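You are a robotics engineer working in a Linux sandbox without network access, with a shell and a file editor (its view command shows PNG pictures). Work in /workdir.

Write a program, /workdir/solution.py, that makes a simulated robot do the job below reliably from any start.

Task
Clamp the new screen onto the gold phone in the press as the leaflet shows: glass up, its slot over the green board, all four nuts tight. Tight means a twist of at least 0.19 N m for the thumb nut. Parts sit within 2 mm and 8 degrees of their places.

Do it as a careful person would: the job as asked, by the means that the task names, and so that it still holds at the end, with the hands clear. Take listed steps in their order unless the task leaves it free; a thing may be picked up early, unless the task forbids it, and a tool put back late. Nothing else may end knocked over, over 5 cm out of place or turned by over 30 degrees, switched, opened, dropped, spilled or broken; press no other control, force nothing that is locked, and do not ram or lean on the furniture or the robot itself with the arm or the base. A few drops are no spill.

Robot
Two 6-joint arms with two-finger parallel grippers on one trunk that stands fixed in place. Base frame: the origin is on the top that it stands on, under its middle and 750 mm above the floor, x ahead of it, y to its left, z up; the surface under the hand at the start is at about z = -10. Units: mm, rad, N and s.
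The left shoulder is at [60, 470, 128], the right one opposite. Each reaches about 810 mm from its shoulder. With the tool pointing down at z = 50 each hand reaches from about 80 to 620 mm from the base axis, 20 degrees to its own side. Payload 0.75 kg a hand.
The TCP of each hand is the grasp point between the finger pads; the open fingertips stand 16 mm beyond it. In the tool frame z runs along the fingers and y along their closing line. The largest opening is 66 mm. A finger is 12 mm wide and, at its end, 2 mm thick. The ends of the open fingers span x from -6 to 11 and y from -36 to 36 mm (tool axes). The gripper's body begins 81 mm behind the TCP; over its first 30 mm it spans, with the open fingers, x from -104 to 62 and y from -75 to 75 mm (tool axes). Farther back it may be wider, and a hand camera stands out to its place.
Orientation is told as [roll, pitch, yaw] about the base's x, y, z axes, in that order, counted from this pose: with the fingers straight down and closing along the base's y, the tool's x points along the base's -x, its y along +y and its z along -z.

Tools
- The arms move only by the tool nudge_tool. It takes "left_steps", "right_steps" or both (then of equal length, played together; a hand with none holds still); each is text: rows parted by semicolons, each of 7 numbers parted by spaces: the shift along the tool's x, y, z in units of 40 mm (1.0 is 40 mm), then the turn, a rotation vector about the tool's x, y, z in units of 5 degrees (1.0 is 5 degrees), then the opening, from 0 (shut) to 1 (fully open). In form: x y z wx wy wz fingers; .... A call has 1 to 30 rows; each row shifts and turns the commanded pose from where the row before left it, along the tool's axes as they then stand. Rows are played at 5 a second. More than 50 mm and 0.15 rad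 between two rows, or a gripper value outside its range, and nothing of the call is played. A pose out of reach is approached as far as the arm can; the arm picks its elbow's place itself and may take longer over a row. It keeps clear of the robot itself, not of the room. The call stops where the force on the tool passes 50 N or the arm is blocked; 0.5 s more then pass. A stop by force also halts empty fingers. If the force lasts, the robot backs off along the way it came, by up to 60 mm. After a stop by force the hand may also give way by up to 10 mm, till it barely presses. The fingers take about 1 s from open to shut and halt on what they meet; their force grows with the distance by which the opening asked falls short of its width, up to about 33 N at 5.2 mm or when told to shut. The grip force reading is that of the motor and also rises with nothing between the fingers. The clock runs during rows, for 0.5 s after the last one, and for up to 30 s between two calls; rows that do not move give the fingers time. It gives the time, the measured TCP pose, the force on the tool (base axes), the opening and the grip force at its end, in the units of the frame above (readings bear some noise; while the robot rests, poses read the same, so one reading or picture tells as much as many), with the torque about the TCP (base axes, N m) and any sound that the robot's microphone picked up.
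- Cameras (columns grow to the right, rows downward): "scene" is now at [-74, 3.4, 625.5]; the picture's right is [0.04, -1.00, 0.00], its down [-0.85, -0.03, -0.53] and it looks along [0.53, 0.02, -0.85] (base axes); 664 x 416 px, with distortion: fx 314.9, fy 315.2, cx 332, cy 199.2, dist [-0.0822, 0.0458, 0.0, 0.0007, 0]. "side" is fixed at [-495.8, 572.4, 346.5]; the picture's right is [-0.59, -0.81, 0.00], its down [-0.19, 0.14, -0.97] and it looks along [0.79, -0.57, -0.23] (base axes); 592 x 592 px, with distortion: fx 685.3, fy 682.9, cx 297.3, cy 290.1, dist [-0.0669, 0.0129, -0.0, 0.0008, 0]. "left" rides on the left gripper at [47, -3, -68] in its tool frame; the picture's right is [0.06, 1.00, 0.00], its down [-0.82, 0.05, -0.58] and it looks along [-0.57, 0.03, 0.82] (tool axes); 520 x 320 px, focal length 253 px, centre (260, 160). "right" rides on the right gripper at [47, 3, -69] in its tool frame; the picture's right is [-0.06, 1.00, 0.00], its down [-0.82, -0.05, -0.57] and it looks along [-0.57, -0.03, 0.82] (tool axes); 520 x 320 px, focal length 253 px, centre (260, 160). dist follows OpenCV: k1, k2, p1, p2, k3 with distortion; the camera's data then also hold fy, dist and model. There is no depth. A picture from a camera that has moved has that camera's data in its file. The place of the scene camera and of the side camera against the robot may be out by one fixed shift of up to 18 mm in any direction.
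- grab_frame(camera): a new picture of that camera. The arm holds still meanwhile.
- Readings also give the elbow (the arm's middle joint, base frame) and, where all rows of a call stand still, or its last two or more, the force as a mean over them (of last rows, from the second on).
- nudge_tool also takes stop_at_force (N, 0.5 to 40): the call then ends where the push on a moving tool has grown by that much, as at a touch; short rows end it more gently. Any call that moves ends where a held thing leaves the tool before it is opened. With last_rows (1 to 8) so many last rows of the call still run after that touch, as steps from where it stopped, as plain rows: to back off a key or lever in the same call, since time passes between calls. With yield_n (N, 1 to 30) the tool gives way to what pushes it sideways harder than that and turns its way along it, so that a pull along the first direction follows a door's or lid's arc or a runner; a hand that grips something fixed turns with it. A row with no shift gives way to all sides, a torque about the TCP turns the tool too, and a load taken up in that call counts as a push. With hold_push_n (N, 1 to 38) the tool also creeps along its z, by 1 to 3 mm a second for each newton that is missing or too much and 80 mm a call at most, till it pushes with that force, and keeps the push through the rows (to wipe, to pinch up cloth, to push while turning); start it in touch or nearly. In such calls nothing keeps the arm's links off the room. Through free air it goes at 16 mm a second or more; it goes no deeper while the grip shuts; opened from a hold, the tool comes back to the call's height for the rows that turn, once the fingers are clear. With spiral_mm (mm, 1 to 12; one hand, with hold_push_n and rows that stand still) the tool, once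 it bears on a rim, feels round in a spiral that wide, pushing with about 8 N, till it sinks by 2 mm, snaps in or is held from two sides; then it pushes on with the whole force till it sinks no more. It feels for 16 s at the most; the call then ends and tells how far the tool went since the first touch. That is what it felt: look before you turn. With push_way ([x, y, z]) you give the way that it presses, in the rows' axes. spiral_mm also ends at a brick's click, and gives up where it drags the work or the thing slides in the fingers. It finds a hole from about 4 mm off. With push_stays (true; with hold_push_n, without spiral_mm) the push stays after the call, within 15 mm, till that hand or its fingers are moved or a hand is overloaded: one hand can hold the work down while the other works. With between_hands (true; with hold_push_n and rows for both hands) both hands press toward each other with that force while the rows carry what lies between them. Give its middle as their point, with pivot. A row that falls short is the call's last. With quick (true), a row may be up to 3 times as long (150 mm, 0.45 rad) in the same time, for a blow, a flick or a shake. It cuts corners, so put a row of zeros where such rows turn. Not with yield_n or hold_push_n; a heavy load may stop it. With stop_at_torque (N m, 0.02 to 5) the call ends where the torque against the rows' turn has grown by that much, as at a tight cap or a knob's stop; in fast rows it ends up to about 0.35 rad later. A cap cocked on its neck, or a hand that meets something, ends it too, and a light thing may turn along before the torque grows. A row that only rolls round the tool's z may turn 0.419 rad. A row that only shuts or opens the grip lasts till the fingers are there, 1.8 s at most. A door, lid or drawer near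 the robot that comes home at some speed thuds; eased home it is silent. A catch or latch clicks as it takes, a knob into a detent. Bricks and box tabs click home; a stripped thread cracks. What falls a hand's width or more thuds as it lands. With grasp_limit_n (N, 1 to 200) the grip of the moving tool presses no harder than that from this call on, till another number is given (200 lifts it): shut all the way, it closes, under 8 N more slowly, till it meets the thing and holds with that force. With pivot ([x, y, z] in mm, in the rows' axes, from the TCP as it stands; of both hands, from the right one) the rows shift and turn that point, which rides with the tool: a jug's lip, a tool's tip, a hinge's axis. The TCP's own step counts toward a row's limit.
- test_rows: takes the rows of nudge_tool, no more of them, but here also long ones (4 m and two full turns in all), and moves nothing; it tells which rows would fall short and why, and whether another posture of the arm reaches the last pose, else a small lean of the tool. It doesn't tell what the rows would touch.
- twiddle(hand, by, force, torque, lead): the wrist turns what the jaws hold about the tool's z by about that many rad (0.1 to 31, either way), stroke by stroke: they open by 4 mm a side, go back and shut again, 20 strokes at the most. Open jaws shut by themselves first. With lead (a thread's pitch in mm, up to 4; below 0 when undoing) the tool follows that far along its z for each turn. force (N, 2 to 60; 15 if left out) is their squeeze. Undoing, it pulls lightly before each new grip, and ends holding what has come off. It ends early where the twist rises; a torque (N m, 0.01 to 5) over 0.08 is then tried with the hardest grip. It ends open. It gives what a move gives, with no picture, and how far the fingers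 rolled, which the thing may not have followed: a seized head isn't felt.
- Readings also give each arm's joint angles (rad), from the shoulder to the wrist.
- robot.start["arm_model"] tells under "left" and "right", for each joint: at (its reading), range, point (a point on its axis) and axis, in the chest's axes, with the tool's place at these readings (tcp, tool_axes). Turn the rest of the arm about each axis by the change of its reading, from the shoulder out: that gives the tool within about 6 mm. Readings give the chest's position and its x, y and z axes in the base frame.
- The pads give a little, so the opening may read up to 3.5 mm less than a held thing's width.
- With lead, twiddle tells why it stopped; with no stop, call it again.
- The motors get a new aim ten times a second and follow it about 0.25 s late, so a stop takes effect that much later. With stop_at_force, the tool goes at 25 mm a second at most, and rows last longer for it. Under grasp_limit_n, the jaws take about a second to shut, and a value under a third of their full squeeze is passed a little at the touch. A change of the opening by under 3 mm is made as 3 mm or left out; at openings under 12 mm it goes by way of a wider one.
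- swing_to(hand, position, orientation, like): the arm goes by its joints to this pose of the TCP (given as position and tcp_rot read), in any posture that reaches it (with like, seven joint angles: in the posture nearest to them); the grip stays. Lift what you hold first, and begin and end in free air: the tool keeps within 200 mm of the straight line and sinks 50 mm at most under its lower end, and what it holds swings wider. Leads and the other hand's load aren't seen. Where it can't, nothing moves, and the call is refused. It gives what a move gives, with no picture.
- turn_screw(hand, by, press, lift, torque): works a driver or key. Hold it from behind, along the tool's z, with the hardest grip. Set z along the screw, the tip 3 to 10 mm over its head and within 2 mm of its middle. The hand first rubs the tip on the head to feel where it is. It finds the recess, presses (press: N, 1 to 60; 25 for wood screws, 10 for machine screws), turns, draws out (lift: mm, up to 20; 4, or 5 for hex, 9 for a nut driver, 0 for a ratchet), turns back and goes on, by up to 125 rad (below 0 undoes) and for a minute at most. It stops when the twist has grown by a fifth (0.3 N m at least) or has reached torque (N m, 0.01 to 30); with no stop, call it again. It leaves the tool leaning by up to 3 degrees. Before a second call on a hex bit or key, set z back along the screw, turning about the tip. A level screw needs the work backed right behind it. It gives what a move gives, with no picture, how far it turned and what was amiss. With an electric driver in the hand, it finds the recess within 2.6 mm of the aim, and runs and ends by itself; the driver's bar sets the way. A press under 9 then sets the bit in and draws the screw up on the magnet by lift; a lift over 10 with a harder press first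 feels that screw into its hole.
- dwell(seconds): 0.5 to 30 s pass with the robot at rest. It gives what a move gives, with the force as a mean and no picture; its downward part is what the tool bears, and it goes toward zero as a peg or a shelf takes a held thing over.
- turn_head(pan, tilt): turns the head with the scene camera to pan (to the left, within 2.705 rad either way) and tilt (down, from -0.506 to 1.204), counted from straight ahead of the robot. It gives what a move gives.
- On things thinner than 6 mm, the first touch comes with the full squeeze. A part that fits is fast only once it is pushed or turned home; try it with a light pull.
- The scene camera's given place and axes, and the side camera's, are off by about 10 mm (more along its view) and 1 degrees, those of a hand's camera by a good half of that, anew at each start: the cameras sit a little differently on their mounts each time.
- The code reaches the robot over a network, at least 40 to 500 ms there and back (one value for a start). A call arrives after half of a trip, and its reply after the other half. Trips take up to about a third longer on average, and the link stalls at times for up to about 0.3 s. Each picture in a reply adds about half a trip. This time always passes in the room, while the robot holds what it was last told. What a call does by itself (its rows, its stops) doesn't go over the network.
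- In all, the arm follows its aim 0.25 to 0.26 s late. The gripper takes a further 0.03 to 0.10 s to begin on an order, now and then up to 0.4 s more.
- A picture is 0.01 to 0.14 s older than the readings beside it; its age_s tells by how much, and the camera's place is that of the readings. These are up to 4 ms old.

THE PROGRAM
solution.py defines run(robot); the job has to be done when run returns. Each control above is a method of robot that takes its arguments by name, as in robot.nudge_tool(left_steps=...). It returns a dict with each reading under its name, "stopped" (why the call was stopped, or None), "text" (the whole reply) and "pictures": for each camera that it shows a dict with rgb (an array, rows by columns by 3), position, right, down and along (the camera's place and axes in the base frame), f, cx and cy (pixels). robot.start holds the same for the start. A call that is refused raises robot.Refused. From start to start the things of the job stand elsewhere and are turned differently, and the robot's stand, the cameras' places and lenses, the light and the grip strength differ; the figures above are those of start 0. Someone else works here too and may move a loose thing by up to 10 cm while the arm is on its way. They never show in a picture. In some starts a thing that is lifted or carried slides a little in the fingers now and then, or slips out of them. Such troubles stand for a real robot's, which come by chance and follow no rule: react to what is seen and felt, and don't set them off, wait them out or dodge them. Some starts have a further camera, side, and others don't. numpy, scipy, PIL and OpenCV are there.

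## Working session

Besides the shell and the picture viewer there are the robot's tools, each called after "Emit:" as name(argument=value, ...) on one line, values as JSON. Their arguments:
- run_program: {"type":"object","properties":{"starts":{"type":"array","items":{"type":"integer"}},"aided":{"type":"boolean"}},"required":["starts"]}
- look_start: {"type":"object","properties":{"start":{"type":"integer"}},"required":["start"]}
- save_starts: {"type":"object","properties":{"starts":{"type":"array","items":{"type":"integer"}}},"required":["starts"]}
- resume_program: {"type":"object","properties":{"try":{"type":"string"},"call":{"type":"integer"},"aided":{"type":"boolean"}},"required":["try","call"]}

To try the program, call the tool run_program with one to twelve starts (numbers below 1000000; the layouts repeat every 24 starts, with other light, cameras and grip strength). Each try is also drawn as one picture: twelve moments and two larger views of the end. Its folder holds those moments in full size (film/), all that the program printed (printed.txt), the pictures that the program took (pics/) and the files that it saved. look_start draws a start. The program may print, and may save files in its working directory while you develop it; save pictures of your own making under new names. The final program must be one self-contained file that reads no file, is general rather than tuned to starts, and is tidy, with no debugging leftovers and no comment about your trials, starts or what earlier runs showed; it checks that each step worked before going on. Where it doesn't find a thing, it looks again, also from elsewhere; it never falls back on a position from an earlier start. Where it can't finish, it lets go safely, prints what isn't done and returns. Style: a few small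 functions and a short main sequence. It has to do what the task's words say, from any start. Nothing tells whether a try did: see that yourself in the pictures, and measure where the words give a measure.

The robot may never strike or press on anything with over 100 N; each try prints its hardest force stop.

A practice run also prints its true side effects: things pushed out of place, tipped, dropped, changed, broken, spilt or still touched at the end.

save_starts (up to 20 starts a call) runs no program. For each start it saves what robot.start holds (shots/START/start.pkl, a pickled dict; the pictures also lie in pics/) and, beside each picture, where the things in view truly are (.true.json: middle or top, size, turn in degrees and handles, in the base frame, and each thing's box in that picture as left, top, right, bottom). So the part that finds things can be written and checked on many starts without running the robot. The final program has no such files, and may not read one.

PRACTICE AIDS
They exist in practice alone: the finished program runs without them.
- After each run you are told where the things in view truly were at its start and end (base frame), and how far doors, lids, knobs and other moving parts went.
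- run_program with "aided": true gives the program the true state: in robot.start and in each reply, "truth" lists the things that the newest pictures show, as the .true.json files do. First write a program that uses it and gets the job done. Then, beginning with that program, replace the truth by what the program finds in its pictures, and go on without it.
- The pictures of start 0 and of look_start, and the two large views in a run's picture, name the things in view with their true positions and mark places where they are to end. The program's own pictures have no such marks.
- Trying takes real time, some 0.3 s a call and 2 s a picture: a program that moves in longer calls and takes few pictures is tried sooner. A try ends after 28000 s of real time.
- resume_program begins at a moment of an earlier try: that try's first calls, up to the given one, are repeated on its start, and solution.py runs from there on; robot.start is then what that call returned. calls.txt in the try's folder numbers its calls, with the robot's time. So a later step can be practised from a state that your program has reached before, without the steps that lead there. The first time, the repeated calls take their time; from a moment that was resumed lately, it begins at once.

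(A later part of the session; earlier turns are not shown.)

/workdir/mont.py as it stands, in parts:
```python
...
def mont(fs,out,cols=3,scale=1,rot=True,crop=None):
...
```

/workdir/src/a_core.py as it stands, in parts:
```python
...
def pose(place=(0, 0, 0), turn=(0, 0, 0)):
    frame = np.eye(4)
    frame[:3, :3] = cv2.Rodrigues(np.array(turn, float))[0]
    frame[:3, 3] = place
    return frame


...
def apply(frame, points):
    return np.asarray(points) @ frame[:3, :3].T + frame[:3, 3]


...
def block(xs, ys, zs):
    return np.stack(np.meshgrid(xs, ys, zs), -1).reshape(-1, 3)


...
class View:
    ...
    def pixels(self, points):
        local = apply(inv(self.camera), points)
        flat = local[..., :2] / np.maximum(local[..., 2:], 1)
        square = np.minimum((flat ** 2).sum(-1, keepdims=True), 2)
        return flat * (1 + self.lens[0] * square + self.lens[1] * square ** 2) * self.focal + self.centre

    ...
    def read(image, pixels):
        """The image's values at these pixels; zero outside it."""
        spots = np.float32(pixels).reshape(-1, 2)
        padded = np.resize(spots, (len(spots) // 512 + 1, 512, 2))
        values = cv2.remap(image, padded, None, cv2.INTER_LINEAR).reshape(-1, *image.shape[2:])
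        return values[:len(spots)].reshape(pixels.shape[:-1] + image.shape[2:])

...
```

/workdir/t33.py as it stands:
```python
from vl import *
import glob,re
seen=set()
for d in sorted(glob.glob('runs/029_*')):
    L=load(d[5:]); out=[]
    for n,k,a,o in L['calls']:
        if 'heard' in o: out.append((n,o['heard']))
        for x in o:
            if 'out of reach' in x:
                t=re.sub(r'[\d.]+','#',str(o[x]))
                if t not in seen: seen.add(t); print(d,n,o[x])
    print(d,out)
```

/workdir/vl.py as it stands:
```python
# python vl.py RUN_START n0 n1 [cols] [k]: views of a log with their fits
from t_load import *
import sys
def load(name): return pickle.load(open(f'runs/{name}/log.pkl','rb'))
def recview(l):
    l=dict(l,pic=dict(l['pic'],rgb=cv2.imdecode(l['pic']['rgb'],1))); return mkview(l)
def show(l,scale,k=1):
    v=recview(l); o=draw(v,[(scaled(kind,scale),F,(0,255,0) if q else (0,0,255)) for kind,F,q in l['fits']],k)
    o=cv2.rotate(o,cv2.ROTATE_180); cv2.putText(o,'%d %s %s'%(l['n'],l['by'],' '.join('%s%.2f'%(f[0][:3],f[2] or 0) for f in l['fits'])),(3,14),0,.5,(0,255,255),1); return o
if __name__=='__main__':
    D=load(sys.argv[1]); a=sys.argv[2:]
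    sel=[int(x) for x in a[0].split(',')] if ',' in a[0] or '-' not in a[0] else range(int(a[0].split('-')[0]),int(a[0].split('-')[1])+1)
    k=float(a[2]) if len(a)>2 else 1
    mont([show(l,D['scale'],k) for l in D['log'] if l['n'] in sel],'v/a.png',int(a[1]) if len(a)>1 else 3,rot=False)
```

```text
survey 89 s 1.019 [295.2 -26.9  -3.6] [ 733. -646.] -1.4  21
289 the phone is not where it was.
survey 330 s 1.019 [295.1 -26.6  -3.8] [ 733. -646.] -1.4  15
845 a nut is not on its stud.
860 a nut is not on its stud.
875 a nut is not on its stud.
890 a nut is not on its stud.
905 a nut is not on its stud.
920 a nut is not on its stud.
935 a nut is not on its stud.
950 a nut is not on its stud.
Not done, since a step failed again and again. Parts left to fit: none. The nuts are not all tight.
end: fitted 20 call 956 t 2660 cpu 129 pl2.2 wa1.3 wa1.6 wa1.4 nu1.9 nu1.2 nu2.2

start 14: the program ran to its end; ended at 1188 s after 1123 calls; force stops 0; side effects: none; picture: runs/038_start14/film.png
truly, at the start (base frame, mm): press base middle [280.0, -117.0, 33.0], turned -79.0 degrees; brass peg middle [365.0, 169.0, 16.0], turned -159.0 degrees; brass peg middle [203.0, 231.0, 16.0], turned 48.0 degrees; brass peg middle [250.0, 13.0, 10.0], turned 133.0 degrees; brass peg middle [270.0, 242.0, 16.0], turned 108.0 degrees; brass peg middle [430.0, 171.0, 16.0], turned -155.0 degrees; brass peg middle [408.0, -69.0, 16.0], turned -165.0 degrees; gold phone middle [290.0, -273.0, 3.0], turned 17.0 degrees; new screen middle [298.0, -374.0, 12.0], turned 7.0 degrees; blue rubber pad middle [238.0, -487.0, 2.0], turned 100.0 degrees; pressure plate middle [449.0, -396.0, 4.0], turned 80.0 degrees; red clamp bar middle [392.0, -251.0, 4.0], turned -178.0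 degrees; red clamp bar middle [434.0, -181.0, 4.0], turned 9.0 degrees; yellow washer middle [247.0, 10.0, 2.0], turned 72.0 degrees; yellow washer middle [162.0, -104.0, 2.0], turned 69.0 degrees; yellow washer middle [155.0, -44.0, 2.0], turned 143.0 degrees
truly, at the end (base frame, mm): press base middle [276.0, -119.0, 33.0], turned -79.0 degrees; brass peg middle [302.0, -66.0, 20.0], turned -163.0 degrees; brass peg middle [265.0, -55.0, 20.0], turned 41.0 degrees; brass peg middle [250.0, 13.0, 10.0], turned 133.0 degrees; brass peg middle [270.0, -244.0, 5.0], turned -70.0 degrees; brass peg middle [234.0, -78.0, 20.0], turned 146.0 degrees; brass peg middle [281.0, -164.0, 21.0], turned -151.0 degrees; gold phone middle [291.0, -273.0, 3.0], turned 17.0 degrees; new screen middle [298.0, -374.0, 12.0], turned 7.0 degrees; blue rubber pad middle [238.0, -487.0, 2.0], turned 100.0 degrees; pressure plate middle [449.0, -396.0, 4.0], turned 80.0 degrees; red clamp bar middle [392.0, -251.0, 4.0], turned -178.0 degrees; red clamp bar middle [434.0, -181.0, 4.0], turned 9.0 degrees; yellow washer middle [247.0, 10.0, 2.0], turned 72.0 degrees; yellow washer middle [162.0, -104.0, 2.0], turned 69.0 degrees; yellow washer middle [155.0, -44.0, 2.0], turned 143.0 degrees
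survey 89 s 0.959 [ 278.8 -118.2    0. ] [ 794. -651.] 6.2 pho0.80 top0.58 was0.38 21
276 the peg does not lie on its seat.
  PEGS 281 4 -> 3
survey 318 s 0.959 [ 278.4 -117.8   -0. ] [ 794. -651.] 6.2 top0.79 top0.57 top0.54 was0.43 18
346 the peg is not under the hand.
solution.py:1054: RuntimeWarning: invalid value encountered in arccos
  cost += 3 * np.arccos(min(hand[2, 2], 1)) + 1.5 * (gaps(arm.sight_line(hand), solids).min() < 5)
   559 toppled peg [212. 328.] q0.54 left (0, 0) cost 3.4 RELAY [254.2  -0. ]
562 the peg is not where it was.
survey 604 s 0.959 [ 278.7 -117.9   -0. ] [ 794. -651.] 6.2 peg0.74 top0.51 top0.39 was0.38 18
645 the peg is not where it was.
survey 686 s 0.959 [ 278.4 -117.9   -0. ] [ 794. -651.] 6.2 pho0.79 top0.53 top0.40 was0.41 18
   842 toppled peg [ 280. -160.] q0.87 right (0, 0) cost 5.1 RELAY [361.4 -56.4]
853 the fingers do not get round the peg.
   915 toppled peg [ 279. -160.] q0.77 right (0, 0) cost 11.3 RELAY [ 375.  -124.2]
925 the fingers do not get round the peg.
survey 966 s 0.959 [ 275.2 -120.6    0.1] [ 794. -651.] 6.2 pho0.79 top0.56 top0.37 was0.42 18
1016 the peg is not where it was.
survey 1057 s 0.959 [ 275.  -120.4    0.2] [ 794. -651.] 6.2 pho0.79 top0.74 top0.57 top0.32 17
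   1117 toppled peg [245.   6.] q0.32 right (0, 0) cost 4.0 RELAY [ 375.  -124.2]
1120 the peg is not where it was.
Not done, since a step failed again and again. Parts left to fit: peg, phone, screen, pad, plate, bar, washer, nut. The nuts are not all tight.
end: fitted 3 call 1123 t 1373 cpu 249

start 15: the program ran to its end; ended at 1613 s after 969 calls; force stops 0; side effects: press nut1 is still touched; picture: runs/038_start15/film.png
truly, at the start (base frame, mm): press base middle [191.0, -33.0, 38.0], turned 171.0 degrees; brass peg middle [412.0, -32.0, 19.0], turned 143.0 degrees; brass peg middle [394.0, 26.0, 19.0], turned 124.0 degrees; brass peg middle [70.0, 134.0, 19.0], turned 118.0 degrees; brass peg middle [424.0, 174.0, 19.0], turned -14.0 degrees; brass peg middle [321.0, -140.0, 19.0], turned 93.0 degrees; brass peg middle [361.0, 371.0, 19.0], turned 68.0 degrees; gold phone middle [540.0, -408.0, 4.0], turned 51.0 degrees; new screen middle [218.0, -295.0, 12.0], turned -26.0 degrees; blue rubber pad middle [415.0, -408.0, 3.0], turned 85.0 degrees; pressure plate middle [65.0, -267.0, 5.0], turned -73.0 degrees; red clamp bar middle [411.0, -137.0, 5.0], turned 6.0 degrees; red clamp bar middle [541.0, -241.0, 5.0], turned -88.0 degrees; yellow washer middle [154.0, 261.0, 3.0], turned -40.0 degrees; yellow washer middle [294.0, 260.0, 3.0], turned -97.0 degrees; yellow washer middle [428.0, 111.0, 3.0], turned 100.0 degrees
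truly, at the end (base frame, mm): press base middle [191.0, -33.0, 38.0], turned 171.0 degrees; brass peg middle [238.0, -79.0, 23.0], turned -85.0 degrees; brass peg middle [250.0, -3.0, 23.0], turned -35.0 degrees; brass peg middle [118.0, -21.0, 23.0], turned 159.0 degrees; brass peg middle [144.0, 14.0, 23.0], turned 52.0 degrees; brass peg middle [263.0, -44.0, 23.0], turned 124.0 degrees; brass peg middle [132.0, -63.0, 23.0], turned 39.0 degrees; gold phone middle [191.0, -32.0, 22.0], turned -9.0 degrees; new screen middle [191.0, -33.0, 27.0], turned -9.0 degrees; blue rubber pad middle [190.0, -34.0, 32.0], turned -9.0 degrees; pressure plate middle [189.0, -34.0, 40.0], turned -9.0 degrees; red clamp bar middle [159.0, -27.0, 51.0], turned -9.0 degrees; red clamp bar middle [224.0, -38.0, 51.0], turned -9.0 degrees; yellow washer middle [151.0, -78.0, 59.0], turned -61.0 degrees; yellow washer middle [215.0, -88.0, 59.0], turned -76.0 degrees; yellow washer middle [231.0, 12.0, 59.0], turned 104.0 degrees
survey 89 s 1.072 [192.5 -29.3  -0.9] [ 700. -652.] -2.3  21
480 the bar is not under the hand.
survey 521 s 1.072 [192.5 -29.4  -0.7] [ 700. -652.] -2.3  11
907 a nut is not on its stud.
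918 the press was not found again.
926 the press was not found again.
934 the press was not found again.
942 the press was not found again.
950 the press was not found again.
958 the press was not found again.
966 the press was not found again.
Not done, since a step failed again and again. Parts left to fit: none. The nuts are not all tight.
end: fitted 20 call 969 t 2086 cpu 132 ph1.6 pa1.2 pl2.1 ba2.3 wa1.3 wa2.4

start 16: the program ran to its end; ended at 1390 s after 1065 calls; force stops 0; side effects: none; picture: runs/038_start16/film.png
truly, at the start (base frame, mm): press base middle [227.0, -18.0, 29.0], turned -92.0 degrees; brass peg middle [141.0, 118.0, 12.0], turned 76.0 degrees; brass peg middle [47.0, 63.0, 12.0], turned 180.0 degrees; brass peg middle [389.0, 100.0, 12.0], turned 104.0 degrees; brass peg middle [485.0, 237.0, 12.0], turned 74.0 degrees; brass peg middle [293.0, 154.0, 12.0], turned -161.0 degrees; brass peg middle [368.0, -13.0, 12.0], turned -136.0 degrees; gold phone middle [219.0, -173.0, -1.0], turned -1.0 degrees; new screen middle [210.0, -259.0, 7.0], turned -10.0 degrees; blue rubber pad middle [247.0, -511.0, -2.0], turned -83.0 degrees; pressure plate middle [413.0, -366.0, -1.0], turned -121.0 degrees; red clamp bar middle [319.0, -301.0, -1.0], turned 146.0 degrees; red clamp bar middle [78.0, -171.0, -1.0], turned -133.0 degrees; yellow washer middle [136.0, 39.0, -2.0], turned -148.0 degrees; yellow washer middle [335.0, 300.0, -2.0], turned -67.0 degrees; yellow washer middle [463.0, 317.0, -2.0], turned -32.0 degrees
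truly, at the end (base frame, mm): press base middle [227.0, -18.0, 29.0], turned -92.0 degrees; brass peg middle [229.0, 47.0, 16.0], turned 108.0 degrees; brass peg middle [260.0, -66.0, 16.0], turned -167.0 degrees; brass peg middle [263.0, 28.0, 16.0], turned 87.0 degrees; brass peg middle [194.0, 31.0, 16.0], turned -40.0 degrees; brass peg middle [191.0, -64.0, 16.0], turned 17.0 degrees; brass peg middle [225.0, -83.0, 16.0], turned -136.0 degrees; gold phone middle [227.0, -19.0, 15.0], turned 89.0 degrees; new screen middle [221.0, -31.0, 27.0], turned 97.0 degrees; blue rubber pad middle [247.0, -511.0, -2.0], turned -83.0 degrees; pressure plate middle [413.0, -366.0, -1.0], turned -121.0 degrees; red clamp bar middle [319.0, -301.0, -1.0], turned 146.0 degrees; red clamp bar middle [78.0, -171.0, -1.0], turned -133.0 degrees; yellow washer middle [136.0, 39.0, -2.0], turned -148.0 degrees; yellow washer middle [335.0, 300.0, -2.0], turned -67.0 degrees; yellow washer middle [463.0, 317.0, -2.0], turned -32.0 degrees
survey 89 s 0.947 [229.9 -19.3  -5.2] [ 614. -664.] -6.2  20
   !! stopped 345  row 25 (right hand): the held thing left the tool; the commanded pose is now th
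345 the right arm was stopped: stopped in row 25 (right hand): the held thing left the tool; the commanded pose is now the measured one.
  PEGS 358 7 -> 6
survey 393 s 0.947 [229.8 -18.8  -4.9] [ 614. -664.] -6.2 top0.58 was0.38 15
453 no grasp takes a peg to its place.
survey 493 s 0.947 [229.9 -18.7  -5. ] [ 614. -664.] -6.2 top0.44 14
556 no grasp takes a peg to its place.
survey 596 s 0.947 [229.9 -19.1  -4.9] [ 614. -664.] -6.2 top0.44 14
655 no grasp takes a peg to its place.
survey 695 s 0.947 [229.7 -18.9  -4.8] [ 614. -664.] -6.2 top0.31 14
755 no grasp takes a peg to its place.
survey 795 s 0.947 [229.9 -19.2  -4.8] [ 614. -664.] -6.2 top0.21 14
858 no grasp takes a peg to its place.
survey 898 s 0.947 [229.7 -18.9  -4.9] [ 614. -664.] -6.2 top0.25 14
958 no grasp takes a peg to its place.
survey 998 s 0.947 [229.7 -18.9  -4.8] [ 614. -664.] -6.2 top0.23 14
1062 no grasp takes a peg to its place.
Not done, since a step failed again and again. Parts left to fit: peg, screen, pad, plate, bar, washer, nut. The nuts are not all tight.
end: fitted 6 call 1065 t 1550 cpu 331

start 17: the program ran to its end; ended at 1819 s after 762 calls; force stops 0; side effects: none; picture: runs/038_start17/film.png
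truly, at the start (base frame, mm): press base middle [283.0, -45.0, 30.0], turned -92.0 degrees; brass peg middle [339.0, 108.0, 11.0], turned -125.0 degrees; brass peg middle [177.0, -16.0, 11.0], turned -6.0 degrees; brass peg middle [386.0, -13.0, 11.0], turned -120.0 degrees; brass peg middle [84.0, 130.0, 11.0], turned -56.0 degrees; brass peg middle [468.0, 16.0, 11.0], turned -67.0 degrees; brass peg middle [115.0, -45.0, 11.0], turned -115.0 degrees; gold phone middle [129.0, -214.0, -3.0], turned -60.0 degrees; new screen middle [275.0, -284.0, 4.0], turned 15.0 degrees; blue rubber pad middle [247.0, -419.0, -4.0], turned 96.0 degrees; pressure plate middle [433.0, -466.0, -2.0], turned -107.0 degrees; red clamp bar middle [452.0, -187.0, -2.0], turned -178.0 degrees; red clamp bar middle [385.0, -304.0, -2.0], turned -170.0 degrees; yellow washer middle [424.0, -63.0, -4.0], turned -21.0 degrees; yellow washer middle [71.0, 138.0, -4.0], turned -25.0 degrees; yellow washer middle [132.0, 154.0, -4.0], turned 63.0 degrees
truly, at the end (base frame, mm): press base middle [283.0, -45.0, 30.0], turned -92.0 degrees; brass peg middle [409.0, 82.0, -1.0], turned 152.0 degrees; brass peg middle [280.0, -117.0, 16.0], turned 21.0 degrees; brass peg middle [319.0, -99.0, 16.0], turned -106.0 degrees; brass peg middle [322.0, 6.0, 16.0], turned -17.0 degrees; brass peg middle [285.0, 27.0, 16.0], turned -83.0 degrees; brass peg middle [246.0, 9.0, 16.0], turned -176.0 degrees; gold phone middle [129.0, -214.0, -3.0], turned -60.0 degrees; new screen middle [275.0, -284.0, 4.0], turned 15.0 degrees; blue rubber pad middle [247.0, -419.0, -4.0], turned 96.0 degrees; pressure plate middle [433.0, -466.0, -2.0], turned -107.0 degrees; red clamp bar middle [452.0, -187.0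, -2.0], turned -178.0 degrees; red clamp bar middle [385.0, -304.0, -2.0], turned -170.0 degrees; yellow washer middle [424.0, -63.0, -4.0], turned -21.0 degrees; yellow washer middle [71.0, 138.0, -4.0], turned -25.0 degrees; yellow washer middle [132.0, 154.0, -4.0], turned 63.0 degrees
survey 89 s 1.059 [291.6 -40.7  -6.6] [ 730. -663.] -1.9  21
268 the peg is not under the hand.
  PEGS 272 4 -> 3
survey 307 s 1.059 [290.9 -40.7  -6.7] [ 730. -663.] -1.9  17
survey 411 s 1.059 [291.6 -41.3  -6.2] [ 730. -663.] -1.9 top0.48 16
   421 toppled peg [263. 386.] q0.48 left (0, 0) cost 5.7 RELAY [410.  -21.2]
424 the peg is not where it was.
survey 465 s 1.059 [291.1 -40.6  -6.8] [ 730. -663.] -1.9 top0.47 16
468 the peg is not where it was.
survey 508 s 1.059 [291.2 -40.6  -6.8] [ 730. -663.] -1.9 top0.45 16
   521 toppled peg [262. 388.] q0.45 left (0, 0) cost 5.8 RELAY [410.  -21.2]
524 the peg is not where it was.
survey 565 s 1.059 [291.1 -40.5  -6.5] [ 730. -663.] -1.9  15
565 no loose peg is in view.
survey 605 s 1.059 [291.1 -40.7  -6.6] [ 730. -663.] -1.9 top0.55 16
611 the peg is not where it was.
survey 651 s 1.059 [291.1 -40.6  -6.5] [ 730. -663.] -1.9 top0.53 16
656 the peg is not where it was.
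survey 696 s 1.059 [291.2 -40.7  -6.5] [ 730. -663.] -1.9 top0.50 16
   709 toppled peg [263. 386.] q0.50 left (0, 0) cost 5.7 RELAY [410.  -21.2]
712 the peg is not where it was.
survey 753 s 1.059 [291.2 -40.5  -6.7] [ 730. -663.] -1.9 top0.52 16
759 the peg is not where it was.
Not done, since a step failed again and again. Parts left to fit: peg, phone, screen, pad, plate, bar, washer, nut. The nuts are not all tight.
end: fitted 5 call 762 t 1643 cpu 312

start 19: the program ran to its end; ended at 1650 s after 807 calls; force stops 0; side effects: none; picture: runs/038_start19/film.png
truly, at the start (base frame, mm): press base middle [247.0, 2.0, 24.0], turned -94.0 degrees; brass peg middle [423.0, 55.0, 8.0], turned 52.0 degrees; brass peg middle [425.0, 178.0, 8.0], turned 13.0 degrees; brass peg middle [331.0, 181.0, 8.0], turned 154.0 degrees; brass peg middle [376.0, 177.0, 8.0], turned -152.0 degrees; brass peg middle [145.0, 179.0, 8.0], turned 105.0 degrees; brass peg middle [375.0, 375.0, 8.0], turned 34.0 degrees; gold phone middle [45.0, -121.0, -5.0], turned -6.0 degrees; new screen middle [360.0, -276.0, 3.0], turned 22.0 degrees; blue rubber pad middle [554.0, -306.0, -6.0], turned 51.0 degrees; pressure plate middle [407.0, -454.0, -4.0], turned -68.0 degrees; red clamp bar middle [450.0, -49.0, -4.0], turned -175.0 degrees; red clamp bar middle [87.0, -331.0, -4.0], turned 69.0 degrees; yellow washer middle [132.0, 28.0, -6.0], turned -29.0 degrees; yellow washer middle [391.0, -30.0, -6.0], turned 137.0 degrees; yellow washer middle [423.0, 261.0, -6.0], turned -167.0 degrees
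truly, at the end (base frame, mm): press base middle [249.0, 4.0, 24.0], turned -94.0 degrees; brass peg middle [270.0, -60.0, 10.0], turned -43.0 degrees; brass peg middle [245.0, -60.0, 12.0], turned 12.0 degrees; brass peg middle [256.0, 53.0, 12.0], turned -178.0 degrees; brass peg middle [291.0, 39.0, 10.0], turned -46.0 degrees; brass peg middle [209.0, 120.0, -3.0], turned -93.0 degrees; brass peg middle [219.0, 59.0, 16.0], turned -44.0 degrees; gold phone middle [45.0, -121.0, -5.0], turned -6.0 degrees; new screen middle [360.0, -276.0, 3.0], turned 22.0 degrees; blue rubber pad middle [554.0, -306.0, -6.0], turned 51.0 degrees; pressure plate middle [407.0, -454.0, -4.0], turned -68.0 degrees; red clamp bar middle [450.0, -49.0, -4.0], turned -175.0 degrees; red clamp bar middle [87.0, -331.0, -4.0], turned 69.0 degrees; yellow washer middle [132.0, 28.0, -6.0], turned -29.0 degrees; yellow washer middle [391.0, -30.0, -6.0], turned 137.0 degrees; yellow washer middle [423.0, 261.0, -6.0], turned -167.0 degrees
survey 89 s 0.921 [245.6   1.8 -11.4] [ 715. -610.] 1.2  21
266 the peg does not lie on its seat.
  PEGS 270 1 -> 2
288 the peg lies too far off in the hand.
  PEGS 301 2 -> 1
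survey 337 s 0.921 [244.7   2.5 -10.9] [ 715. -610.] 1.2  20
382 the peg does not lie on its seat.
  PEGS 386 1 -> 2
survey 422 s 0.921 [245.1   2.5 -11.2] [ 715. -610.] 1.2 top0.44 19
429 the peg is not where it was.
  PEGS 433 2 -> 1
survey 469 s 0.921 [245.1   2.7 -11.1] [ 715. -610.] 1.2 top0.59 20
477 the peg is not where it was.
  PEGS 481 1 -> 2
560 the peg does not lie on its seat.
609 the peg lies too far off in the hand.
634 the fingers do not get round the peg.
  PEGS 639 3 -> 2
survey 675 s 0.921 [245.3   2.9 -11.1] [ 715. -610.] 1.2 top0.52 18
682 the peg is not where it was.
  PEGS 686 2 -> 3
726 the peg does not lie on its seat.
  PEGS 731 3 -> 1
survey 767 s 0.921 [246.4   3.6 -11.3] [ 715. -610.] 1.2 top0.79 top0.69 top0.56 19
775 the peg is not where it was.
  PEGS 779 1 -> 2
   779 toppled peg [255.  51.] q0.79 left (-0.3, 0) cost 11.8 RELAY [340.   18.4]
788 the fingers do not get round the peg.
  PEGS 792 2 -> 1
796 the peg is not where it was.
804 the peg is not where it was.
Not done, since a step failed again and again. Parts left to fit: peg, phone, screen, pad, plate, bar, washer, nut. The nuts are not all tight.
end: fitted 1 call 807 t 1590 cpu 234

start 20: the program ran to its end; ended at 1794 s after 996 calls; force stops 0; side effects: none; picture: runs/038_start20/film.png
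truly, at the start (base frame, mm): press base middle [201.0, 17.0, 26.0], turned -137.0 degrees; brass peg middle [341.0, 81.0, 9.0], turned -144.0 degrees; brass peg middle [347.0, 223.0, 9.0], turned 166.0 degrees; brass peg middle [387.0, 284.0, 9.0], turned 50.0 degrees; brass peg middle [363.0, 333.0, 9.0], turned -51.0 degrees; brass peg middle [303.0, 219.0, 15.0], turned -46.0 degrees; brass peg middle [404.0, 134.0, 9.0], turned 110.0 degrees; gold phone middle [357.0, -115.0, -4.0], turned 0.0 degrees; new screen middle [371.0, -209.0, 5.0], turned 0.0 degrees; blue rubber pad middle [190.0, -222.0, -5.0], turned -14.0 degrees; pressure plate middle [582.0, -293.0, -3.0], turned 34.0 degrees; red clamp bar middle [401.0, 51.0, -3.0], turned -150.0 degrees; red clamp bar middle [302.0, -324.0, -3.0], turned -89.0 degrees; yellow washer middle [84.0, 161.0, -5.0], turned 43.0 degrees; yellow washer middle [310.0, 225.0, -5.0], turned 85.0 degrees; yellow washer middle [420.0, 343.0, -5.0], turned 86.0 degrees
truly, at the end (base frame, mm): press base middle [201.0, 18.0, 26.0], turned -137.0 degrees; brass peg middle [154.0, -25.0, 13.0], turned -177.0 degrees; brass peg middle [257.0, 25.0, 13.0], turned 87.0 degrees; brass peg middle [189.0, -38.0, 13.0], turned 91.0 degrees; brass peg middle [212.0, 74.0, 13.0], turned -170.0 degrees; brass peg middle [144.0, 11.0, 13.0], turned 76.0 degrees; brass peg middle [248.0, 61.0, 13.0], turned 98.0 degrees; gold phone middle [201.0, 19.0, 12.0], turned 43.0 degrees; new screen middle [200.0, 19.0, 17.0], turned 43.0 degrees; blue rubber pad middle [200.0, 18.0, 21.0], turned 42.0 degrees; pressure plate middle [201.0, 19.0, 28.0], turned 42.0 degrees; red clamp bar middle [222.0, 38.0, 37.0], turned -137.0 degrees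; red clamp bar middle [180.0, -1.0, 37.0], turned 43.0 degrees; yellow washer middle [150.0, 31.0, 45.0], turned 43.0 degrees; yellow washer middle [211.0, -35.0, 45.0], turned -15.0 degrees; yellow washer middle [252.0, 5.0, 45.0], turned -4.0 degrees
survey 89 s 0.932 [198.6  15.6  -7.9] [ 810. -525.] 6.9 pho0.78 21
262 the peg is not where it was.
survey 302 s 0.932 [198.7  15.4  -8.1] [ 810. -525.] 6.9 pho0.66 was0.78 16
344 the phone is not where it was.
426 the pad is not under the hand.
survey 469 s 0.932 [198.6  15.7  -7.7] [ 810. -525.] 6.9  13
495 the pad is not in the hand.
survey 547 s 0.932 [198.5  15.7  -7.8] [ 810. -525.] 6.9  13
932 there is no room to hold the press.
945 the hand does not bear on the press.
953 the press was not found again.
961 the press was not found again.
969 the press was not found again.
977 the press was not found again.
985 the press was not found again.
993 the press was not found again.
Not done, since a step failed again and again. Parts left to fit: none. The nuts are not all tight.
end: fitted 20 call 996 t 1781 cpu 181

start 21: the program ran to its end; ended at 1918 s after 1128 calls; force stops 0; side effects: none; picture: runs/038_start21/film.png
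truly, at the start (base frame, mm): press base middle [258.0, -29.0, 36.0], turned -89.0 degrees; brass peg middle [359.0, -57.0, 18.0], turned 70.0 degrees; brass peg middle [296.0, 351.0, 18.0], turned -15.0 degrees; brass peg middle [417.0, 113.0, 18.0], turned 178.0 degrees; brass peg middle [382.0, -92.0, 18.0], turned -17.0 degrees; brass peg middle [88.0, 146.0, 18.0], turned 111.0 degrees; brass peg middle [172.0, 203.0, 18.0], turned -145.0 degrees; gold phone middle [232.0, -204.0, 4.0], turned -5.0 degrees; new screen middle [278.0, -325.0, 12.0], turned -3.0 degrees; blue rubber pad middle [308.0, -440.0, 3.0], turned -158.0 degrees; pressure plate middle [514.0, -306.0, 5.0], turned 1.0 degrees; red clamp bar middle [390.0, -204.0, 5.0], turned 153.0 degrees; red clamp bar middle [120.0, -226.0, 5.0], turned -169.0 degrees; yellow washer middle [62.0, 195.0, 3.0], turned -79.0 degrees; yellow washer middle [378.0, 39.0, 3.0], turned -117.0 degrees; yellow washer middle [381.0, 100.0, 3.0], turned 149.0 degrees
truly, at the end (base frame, mm): press base middle [257.0, -29.0, 36.0], turned -89.0 degrees; brass peg middle [390.0, -134.0, 6.0], turned 109.0 degrees; brass peg middle [294.0, 23.0, 22.0], turned -46.0 degrees; brass peg middle [220.0, 21.0, 22.0], turned 117.0 degrees; brass peg middle [258.0, -100.0, 22.0], turned -13.0 degrees; brass peg middle [256.0, 41.0, 22.0], turned 130.0 degrees; brass peg middle [138.0, -380.0, 6.0], turned 75.0 degrees; gold phone middle [259.0, -29.0, 21.0], turned 93.0 degrees; new screen middle [261.0, -29.0, 26.0], turned 96.0 degrees; blue rubber pad middle [263.0, -27.0, 31.0], turned -84.0 degrees; pressure plate middle [264.0, -29.0, 39.0], turned -82.0 degrees; red clamp bar middle [256.0, 2.0, 49.0], turned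 91.0 degrees; red clamp bar middle [257.0, -62.0, 49.0], turned 91.0 degrees; yellow washer middle [207.0, 1.0, 57.0], turned -63.0 degrees; yellow washer middle [208.0, -61.0, 57.0], turned -144.0 degrees; yellow washer middle [305.0, 2.0, 57.0], turned 135.0 degrees
survey 87 s 1.021 [261.6 -27.9  -0.1] [ 715. -657.] -0.6  21
   369 plate [ 514. -307.] q0.93 right (0.45, -35) cost 15.8 RELAY [ 165. -140.]
696 the nut does not lie on its seat.
survey 736 s 1.021 [261.5 -27.6   0.1] [ 715. -657.] -0.6 nut0.63 4
815 the nut is not under the hand.
survey 858 s 1.021 [260.9 -27.7   0. ] [ 715. -657.] -0.6 nut0.50 2
861 the nut is not where it was.
survey 904 s 1.021 [260.8 -27.6   0.1] [ 715. -657.] -0.6 nut0.53 2
907 the nut is not where it was.
survey 946 s 1.021 [260.6 -27.7   0.2] [ 715. -657.] -0.6 nut0.52 2
949 the nut is not where it was.
survey 992 s 1.021 [260.8 -27.7   0.2] [ 715. -657.] -0.6 nut0.54 2
995 the nut is not where it was.
survey 1038 s 1.021 [260.5 -27.9   0.1] [ 715. -657.] -0.6 nut0.50 2
1041 the nut is not where it was.
survey 1080 s 1.021 [260.2 -27.8   0.3] [ 715. -657.] -0.6 nut0.59 2
1083 the nut is not where it was.
survey 1122 s 1.021 [260.4 -27.7   0.3] [ 715. -657.] -0.6 nut0.56 2
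1125 the nut is not where it was.
Not done, since a step failed again and again. Parts left to fit: nut. The nuts are not all tight.
end: fitted 19 call 1128 t 1902 cpu 175 ba2.7 wa1.9

start 23: the program ran to its end; ended at 2718 s after 1310 calls; force stops 0; side effects: none; picture: runs/038_start23/film.png
truly, at the start (base frame, mm): press base middle [341.0, -26.0, 30.0], turned 81.0 degrees; brass peg middle [120.0, -33.0, 12.0], turned -163.0 degrees; brass peg middle [444.0, -103.0, 12.0], turned -70.0 degrees; brass peg middle [425.0, 239.0, 12.0], turned 179.0 degrees; brass peg middle [482.0, 181.0, 12.0], turned 87.0 degrees; brass peg middle [161.0, -55.0, 12.0], turned 34.0 degrees; brass peg middle [257.0, 330.0, 12.0], turned 45.0 degrees; gold phone middle [157.0, -175.0, -3.0], turned 169.0 degrees; new screen middle [201.0, -278.0, 5.0], turned -8.0 degrees; blue rubber pad middle [237.0, -444.0, -4.0], turned 137.0 degrees; pressure plate middle [421.0, -341.0, -2.0], turned -173.0 degrees; red clamp bar middle [112.0, 66.0, -2.0], turned -23.0 degrees; red clamp bar middle [368.0, -225.0, -2.0], turned -99.0 degrees; yellow washer middle [189.0, 188.0, -4.0], turned -1.0 degrees; yellow washer middle [94.0, 171.0, -4.0], turned 172.0 degrees; yellow washer middle [337.0, 115.0, -4.0], turned -76.0 degrees
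truly, at the end (base frame, mm): press base middle [342.0, -26.0, 30.0], turned 81.0 degrees; brass peg middle [354.0, 44.0, 16.0], turned -143.0 degrees; brass peg middle [330.0, -97.0, 16.0], turned -54.0 degrees; brass peg middle [313.0, 31.0, 16.0], turned 82.0 degrees; brass peg middle [388.0, 19.0, 16.0], turned 68.0 degrees; brass peg middle [370.0, -84.0, 16.0], turned 14.0 degrees; brass peg middle [296.0, -71.0, 16.0], turned 7.0 degrees; gold phone middle [342.0, -27.0, 15.0], turned -99.0 degrees; new screen middle [341.0, -26.0, 20.0], turned 81.0 degrees; blue rubber pad middle [343.0, -27.0, 24.0], turned -100.0 degrees; pressure plate middle [343.0, -27.0, 33.0], turned -100.0 degrees; red clamp bar middle [337.0, -58.0, 43.0], turned -100.0 degrees; red clamp bar middle [346.0, 6.0, 43.0], turned -99.0 degrees; yellow washer middle [386.0, -67.0, 51.0], turned -32.0 degrees; yellow washer middle [298.0, 14.0, 51.0], turned 173.0 degrees; yellow washer middle [288.0, -50.0, 51.0], turned -115.0 degrees
survey 89 s 1.042 [345.7 -27.6  -6.2] [ 700. -657.] -2.9 top0.70 21
93 the peg is not where it was.
survey 331 s 1.042 [347.2 -27.8  -6.3] [ 700. -657.] -2.9 top0.70 16
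   331 toppled peg [294. 400.] q0.70 left (0, 0) cost 2.2 RELAY [249.7 -20.3]
333 the peg is not where it was.
survey 373 s 1.042 [346.7 -28.2  -6.1] [ 700. -657.] -2.9 top0.66 16
   376 toppled peg [294. 400.] q0.66 left (0.3, 0) cost 24.3 RELAY [445.  -49.2]
379 the peg is not where it was.
survey 420 s 1.042 [346.8 -27.8  -6.1] [ 700. -657.] -2.9 top0.68 16
   423 toppled peg [293. 401.] q0.68 left (0.3, 0) cost 23.2 RELAY [445.  -49.2]
426 the peg is not where it was.
survey 467 s 1.042 [346.7 -27.9  -6.2] [ 700. -657.] -2.9 top0.70 16
   476 toppled peg [282. 401.] q0.70 left (0.6, 0) cost 12.2 RELAY [445.  -49.2]
478 the peg is not where it was.
survey 518 s 1.042 [346.7 -28.   -6.2] [ 700. -657.] -2.9 top0.65 16
   524 toppled peg [292. 401.] q0.65 left (0.6, 0) cost 12.1 RELAY [445.  -49.2]
526 the peg is not where it was.
   !! stopped 771  row 5 (right hand): the held thing left the tool; the commanded pose is now the
771 the right arm was stopped: stopped in row 5 (right hand): the held thing left the tool; the commanded pose is now the measured one.
survey 810 s 1.042 [346.4 -27.7  -6.1] [ 700. -657.] -2.9  10
939 the washer is not under the hand.
survey 979 s 1.042 [346.2 -27.5  -5.9] [ 700. -657.] -2.9  6
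989 the washer is not under the hand.
survey 1029 s 1.042 [346.7 -27.6  -6.1] [ 700. -657.] -2.9 was0.79 6
1039 the washer is not under the hand.
survey 1079 s 1.042 [346.6 -27.4  -5.9] [ 700. -657.] -2.9 was0.69 6
1089 the washer is not under the hand.
survey 1129 s 1.042 [346.5 -27.8  -6. ] [ 700. -657.] -2.9 was0.59 6
1168 the washer does not lie on its seat.
survey 1208 s 1.042 [346.5 -27.5  -5.9] [ 700. -657.] -2.9  5
1208 no loose washer is in view.
survey 1248 s 1.042 [336.8 -85.3  -6.2] [ 700. -657.] -2.9 was0.39 6
1267 no grasp takes a washer to its place.
survey 1307 s 1.042 [346.3 -27.4  -5.8] [ 700. -657.] -2.9  5
1307 no loose washer is in view.
Not done, since a step failed again and again. Parts left to fit: washer, nut. The nuts are not all tight.
end: fitted 15 call 1310 t 2571 cpu 343 pe1.2 ph1.2 pa1.3 pl1.5 ba2.5 wa1.2 wa1.9
```

```bash
cd /workdir && cat vm.py zoom.py; ./tt 038_start13 815 846 | grep -v carry; ./tt 038_start0 893 921 | grep -v carry
```

```text
# python vm.py cols k RUN:n,n RUN:n,n : views of several logs
from vl import *
out=[]
for a in sys.argv[3:]:
    r,ns=a.split(':'); D=load(r); sel=[]
    for x in ns.split(','): sel+=list(range(int(x.split('-')[0]),int(x.split('-')[-1])+1))
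    out+=[show(l,D['scale'],float(sys.argv[2])) for l in D['log'] if l['n'] in sel]
mont(out,'v/a.png',int(sys.argv[1]),rot=False)
# python zoom.py RUN n,n,n cols k half: crops around the fitted thing
from vl import *
D=load(sys.argv[1]); sel=[int(x) for x in sys.argv[2].split(',')]; k=int(sys.argv[4]); h=int(sys.argv[5]); out=[]
for l in D['log']:
    if l['n'] in sel:
        v=recview(l); kind,F,q=l['fits'][0]
        c=v.pixels(apply(F,np.array([[0,0,5.]])))[0]
        for fits in ([],[(scaled(kind,D['scale']),F,(0,255,0))]):
            o=draw(v,fits,k); o=cv2.getRectSubPix(o,(2*h*k,2*h*k),(float(c[0]*k),float(c[1]*k))); out.append(cv2.rotate(o,cv2.ROTATE_180))
mont(out,'v/a.png',int(sys.argv[3]),rot=False)
 815 turn 5.10 roll 2.40 T 0.13 w 25.8 z67.4 [343.9 -60.9]
 816 turn 5.10 roll 2.40 T 0.09 w 25.5 z67.6 [343.6 -58.5]
 817 turn 5.10 roll 2.41 T 0.12 w 25.8 z67.3 [343.6 -60.3]
 818 grip 38.8 0.1
 819 move z100.0 [ 0.2 0. 0. 0.3 -0.2 0.3] F [ 0. 0.3 -4.1]
 819 HOLD left [343.8 45.7 13.6] [0.4 0.7 0.6] 12.8 t 1660 1375.5
 821 move z100.0 [ 1.3 -0. 0.5 -0. -0.4 -0.1] F [ 5.6 10.8 -1.2]
 822 move z86.7 [ 0.3 -1.2 -0.1 -0.3 -0.2 0.2] F [0.1 1.8 3.8]
 823 refit nut 0.67 [ 1.6 -0.5 1.2 -0. 0. -0.4] z68.5
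 824 reach_round z68.0 [-0.1 0.1 -0. 0.1 -0. 0. ] F [0. 1.7 3.9]
 826 turn 5.10 roll 2.39 T 0.1 w 25.5 z68.1 [245.9 -58.6]
 827 turn 5.10 roll 2.41 T 0.13 w 25.8 z68.1 [245.7 -58.1]
 828 turn 5.10 roll 2.41 T 0.05 w 25.5 z68.1 [245.7 -58. ]
 829 turn 5.10 roll 2.40 T 0.12 w 25.1 z67.8 [245.7 -58.5]
 830 turn 5.10 roll 2.41 T 0.16 w 25.8 z67.9 [245.9 -58.8]
 831 turn 5.10 roll 2.40 T 0.06 w 25.8 z67.8 [246.2 -59.3]
 832 grip 38.8 0.1
 833 move z100.0 [-0.3 0.4 0.5 0.1 0.1 -0. ] F [-0.1 0. -4.9]
 835 move z190.0 [-4.6 0.2 -2.4 1.4 0.4 -0.1] F [ 2.9 1.3 -1.2]
 836 move z87.2 [ -0.3 -0.8 -10.4 -0.2 -0.4 0.2] F [-0.7 1.1 -4.9]
 837 move z190.0 [-2.4 0.3 2.1 -0.8 -0.2 0.1] F [ 5.4 -2.5 1.7]
 839 move z100.0 [ 3.3 -4.3 -3.9 -1.1 -0.1 -0.1] F [-2. -6.9 -1. ]
 840 move z49.4 [ 1. 0.2 0.8 -0.1 -0.2 0.1] F [ 1.8 -0.3 3.4]
 841 hold_down z14.4 [ 1.9 1.8 0.8 0.5 -0.2 -0.2] F [ 1.4 -0.3 5. ]
 842 HOLD right [249.8 -98.9 11.6] [-0.2 -0.4 0.9] 14.9 t 1956 1473.9
 843 move z100.0 [ 1.5 2.3 -7.1 1. 0.1 -0. ] F [-9.3 14.6 -3. ]
 844 move z86.7 [ 0.7 1.3 -3.3 0.6 0.4 -0.1] F [ 9.5 -15.9 1.6]
 845 refit nut 0.00 [0. 0. 0. 0. 0. 0.] z67.2
 TROUBLE 845 reach_round
Setback: a nut is not on its stud.
 846 grip 50.2 0.1
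 893 turn 4.81 roll -2.11 T 0.09 w 23.8 z62.2 [356. 51.]
 894 turn 4.81 roll -2.12 T 0.1 w 23.8 z62.6 [355.8 51. ]
 895 grip 36.6 0.2
 896 move z100.0 [-0.8 -0.2 1.9 -0.1 -0.2 0.1] F [ 1. 0.8 -4.7]
 896 HOLD right [354. -46.6 7. ] [ 0.4 -0.7 0.6] 13.6 t 2222 1612.1
 897 move z100.0 [ 2.2 1.6 -0.8 0.1 -0.4 -0.3] F [ 2.9 -4.5 -2.4]
 898 move z82.0 [ 0.6 0. -0.1 -0.2 -0. 0.3] F [ 0.4 -0.8 3.7]
 899 refit nut 0.85 [ 0.9 -1.4 1.1 0. 0. 0.7] z63.7
 901 trim [ 0.2 -1.6] moved [-1.2 -0.8]
 902 reach_round z63.2 [ 0.5 -2.6 2.1 -0.5 -0.3 -0.1] F [ 0.7 -0.6 3.7]
 !! stopped 904 row 17 (left hand): the held thing left the tool; the commanded pose is now the
 904 turn 4.81 roll -0.32 T -0.12 w 3.3 z66.7 [251.7 52. ]
 TROUBLE 904 check_grip
Setback: the fingers lost a nut.
 905 grip 14.9 0.1
 906 move z100.0 [-0.4 1.1 -2.8 0.4 0.2 0. ] F [ 1.6 -0.8 -5. ]
 907 move z190.0 [-6.6 -0.7 -1. -1.1 0.5 0.3] F [ 3.8 -2.1 0.8]
 908 move z86.7 [ -0.9 -0.8 -11.9 0.1 -0.1 -0.1] F [-1. -0.6 -5.2]
 910 move z190.0 [-2.5 1.1 1.8 1.1 -0.4 -0.1] F [5.6 3.1 2.1]
 911 move z199.2 [ 2.1 -0.3 -2.8 0.8 -0.4 -0. ] F [-6.4 12.8 -6.3]
 912 refit press 1.00 [-2.9 3.8 0.5 -0.1 0. 2.5] z-0.3
 913 move z190.0 [-0.5 -0.8 -1.9 -1.1 0.1 -0.4] F [ 6.3 -2.1 2.9]
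 914 move z100.0 [ 1.8 -5.2 -6. -1.1 0.5 -0. ] F [-6.7 -9.2 -1.1]
 915 move z47.8 [-0. 1.3 -0.5 0. 0. -0.2] F [1.9 1.8 3.8]
 916 hold_down z12.8 [ 1.1 2.3 2.6 0.1 -0. 0.2] F [0.1 1.3 5.8]
 917 HOLD right [369.9 -54.6 5.8] [-0. -0.4 0.9] 14.9 t 2370 1672.1
 918 move z100.0 [ 2.6 2.8 -4.2 1.2 0.1 0.3] F [-4.7 10.3 -1.6]
 919 move z83.2 [ 0.6 0.1 -2.1 0. -0.3 0. ] F [ 1.8 -0.5 3.9]
 920 refit nut 0.00 [0. 0. 0. 0. 0. 0.] z63.7
 TROUBLE 920 reach_round
Setback: a nut is not on its stud.
 921 grip 48.2 0.2
```

```bash
cd /workdir && python vm.py 3 1 038_start13:845,823 038_start0:899,920 038_start15:907,913; ./tt 038_start15 895 918 | grep -v carry;  ./tt 038_start20 925 953 | grep -v carry
```

```text
 896 turn 5.36 roll 2.66 T 0.07 w 27.0 z72.1 [218.6 -84.1]
 897 turn 5.36 roll 2.67 T 0.13 w 27.4 z72.0 [218.4 -85.1]
 898 turn 5.36 roll 2.67 T 0.08 w 27.4 z71.9 [218.4 -84.9]
 899 turn 5.36 roll 2.67 T 0.08 w 26.6 z71.7 [218.3 -84.8]
 900 turn 5.36 roll 2.66 T 0.13 w 26.6 z71.7 [218.4 -85.3]
 901 turn 5.36 roll 2.68 T 0.09 w 26.6 z71.6 [218.3 -84.8]
 902 grip 39.6 0.2
 903 move z100.0 [-0.7 -1.8 -0.7 0.2 -0.1 -0. ] F [ 0.1 -0.4 -5.9]
 903 HOLD left [283.4 3.8 18.6] [0.3 0.5 0.8] 13.1 t 1804 1444.9
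 905 move z100.0 [ 0.5 1.6 1.5 -0. -0.2 -0.2] F [ 2.5 9.1 -0.3]
 906 move z90.3 [ 0. 0.2 -1.6 -0.3 0.2 0. ] F [0.4 0.5 3.2]
 907 refit nut 0.00 [0. 0. 0. 0. 0. 0.] z70.8
 TROUBLE 907 reach_round
Setback: a nut is not on its stud.
 908 grip 51.5 0.0
 909 move z100.0 [-0.1 -0.5 0.4 0.1 -0. 0. ] F [-0.9 0.4 -5.3]
 910 move z190.0 [-1.7 -0.7 -3. 1. 0.7 0. ] F [-5.8 -0.7 -4.6]
 911 move z89.5 [ 1.1 0.3 -9.6 -0. -0.1 0.2] F [-1.2 0.1 -4.9]
 912 move z190.0 [-2.8 -0.3 0.7 -1.2 -0.4 0.1] F [ 4.5 -3.8 1.9]
 913 move z200.1 [ 1.4 1. -3.9 -1. -1. 0. ] F [-3.2 -9.1 -4.1]
 914 refit press 0.00 [0. 0. 0. 0. 0. 0.] z0.1
 915 move z200.1 [-0.8 1.5 -1.8 -0.2 0.1 0.2] F [ -4.3 -10.6 -5. ]
 916 refit press 0.00 [ 0. 0. 0. 0. 0. -0.] z0.1
 917 move z200.1 [ 1.6 -2.6 1.5 0.1 -0. 0.2] F [ 0.7 1.9 -1.6]
 918 refit press 0.00 [ 0. 0. 0. 0. 0. -0.] z0.1
 TROUBLE 918 find_press
Setback: the press was not found again.
 925 lower z63.8 [ 0.2 -0.2 0.7 -0. 0.1 -0. ] F [ 0. -2. 6.4]
 926 lower z61.4 [-0.1 -0. 3.1 -0.1 -0. 0.1] F [ 1.5 -3.1 9.7]
 928 grip 23.4 5.5
 929 grip 36.3 0.1
 930 move z82.0 [ 0.2 -0.3 0.4 0.2 -0.1 0.1] F [-1.2 0.1 -5. ]
 931 grip 65.9 0.2
 932 refit press 1.00 [-0.1 0.2 0. -0. -0. 0.1] z0.2
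 932 refit nut 0.83 [ 0.5 -0.3 1.7 0. 0. -1. ] z63.5
 932 CONFIRM nut [ 0.2 -0.5 1.7]
step 20 nuts call 932 t 1644
 TROUBLE 932 hold_down
Setback: there is no room to hold the press.
 933 grip 65.9 0.0
 934 move z100.0 [-0.1 0.4 -0.2 0.1 0.1 0. ] F [ 0.6 -0.8 -4.7]
 935 move z200.2 [-0.8 -1.3 1. -0.8 -0.3 -0. ] F [ 1.2 -3.6 -2.5]
 936 refit press 0.00 [0. 0. 0. 0. 0. 0.] z0.2
 937 move z200.2 [ 1.5 1. -2.2 0.3 0.1 0.1] F [-1.2 12.1 -3.5]
 938 refit press 0.00 [0. 0. 0. 0. 0. 0.] z0.2
 939 move z200.2 [-1.5 -1. 1.7 -0.3 0.5 0. ] F [-3.1 6.1 -2. ]
 940 refit press 0.83 [-0.8 1.9 0. 0. -0. -0.1] z0.2
 941 move z190.0 [-2.4 0.6 0.2 -1. 0. 0. ] F [ 5.9 -2.5 3. ]
 942 move z100.0 [ 4.3 -1.8 -10.7 -1.4 0.5 -0.3] F [-8.1 -9.4 0.1]
 943 move z47.6 [-0.9 -0.5 -4.6 -0.4 0.4 -0.1] F [1.1 1.1 3.7]
 944 hold_down z12.6 [-0.2 -0. -0.4 -0.1 -0. 0. ] F [-2.8 -2.9 2.9]
 TROUBLE 945 hold_down
Setback: the hand does not bear on the press.
 946 move z72.8 [ -1.4 0.4 -16.2 0.3 -0.3 0.4] F [-1. -1.5 -3.2]
 947 move z190.0 [-3.1 -0.3 -2.2 1.4 0. -0.1] F [5.5 3.1 1.9]
 948 move z200.2 [ 4. 1.7 -5.5 1.1 -0.3 0.1] F [-4.1 10.2 -4.8]
 949 refit press 0.00 [ 0. 0. 0. 0. 0. -0.] z0.2
 950 move z200.2 [-0.1 -1.7 -1.6 0.2 0.2 0.1] F [-1.8 4.6 -1.9]
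 951 refit press 0.00 [0. 0. 0. 0. 0. 0.] z0.2
 952 move z200.2 [-2.8 -0.3 -0.3 -0.3 0.2 -0.2] F [ 3.9 -10.8 2.8]
 953 refit press 0.00 [ 0. 0. 0. 0. 0. -0.] z0.2
 TROUBLE 953 find_press
Setback: the press was not found again.
```

View /workdir/v/a.png

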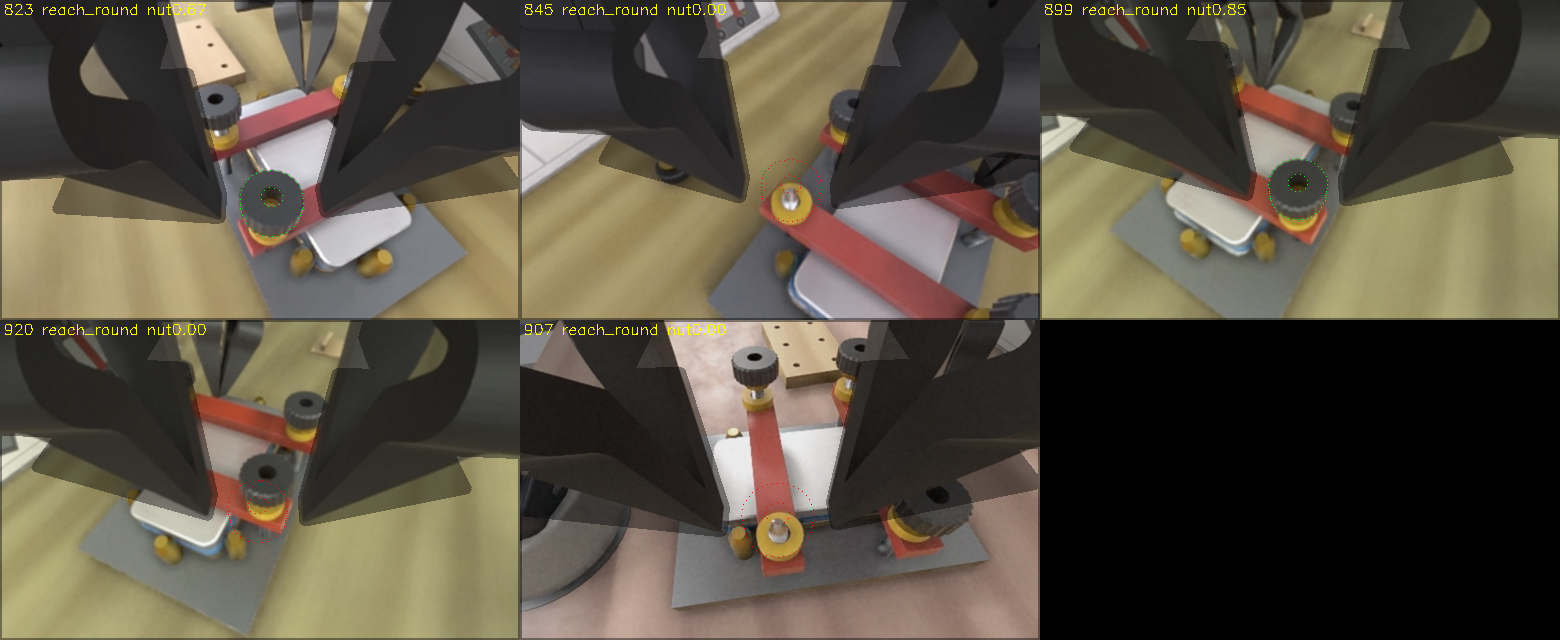

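```bash
cd /workdir && sed -i 's/029_/038_/' t33.py && python t33.py | grep -v "row" ; cat > t35.py <<'E'
# python t35.py RUN a b cols: rectified top views of the press over time
from vl import *
D=load(sys.argv[1]); a,b=int(sys.argv[2]),int(sys.argv[3]); s=D['scale']; P=None; out=[]; z=float(sys.argv[5]) if len(sys.argv)>5 else 30
for l in D['log']:
    for k,F,q in l['fits']:
        if k=='press' and q: P=F
    if P is not None and a<=l['n']<=b:
        v=recview(l); F=P@pose((0,0,z*s))
        if (v.read(v.free,v.pixels(apply(F,block(range(-70,71,20),range(-50,51,20),0))))>.9).mean()>.3:
            X,Y=np.meshgrid(np.arange(-95,95,1.),np.arange(70,-70,-1.))
            im=np.uint8(np.clip(v.read(v.rgb,v.pixels(apply(F,np.stack([X,Y,0*X],-1)*s)))-12,0,255))[...,::-1].copy()
            cv2.putText(im,'%d %s'%(l['n'],l['by'][:7]),(2,12),0,.45,(0,255,255),1); out.append(im)
mont(out,'v/a.png',int(sys.argv[4]),rot=False)
E
python t35.py 038_start13 660 846 8 75; cp v/a.png v/b.png; python t35.py 038_start15 740 907 8 75; python - <<'E'
import cv2,numpy as np
cv2.imwrite('/workdir/v/a.png',np.vstack([cv2.imread('/workdir/v/b.png'),cv2.imread('/workdir/v/a.png')]))
E
```

```text
runs/038_start0 []
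runs/038_start13 []
runs/038_start14 []
runs/038_start15 []
runs/038_start16 []
runs/038_start17 []
runs/038_start19 []
runs/038_start2 []
runs/038_start20 []
runs/038_start21 []
runs/038_start23 []
runs/038_start3 []
```

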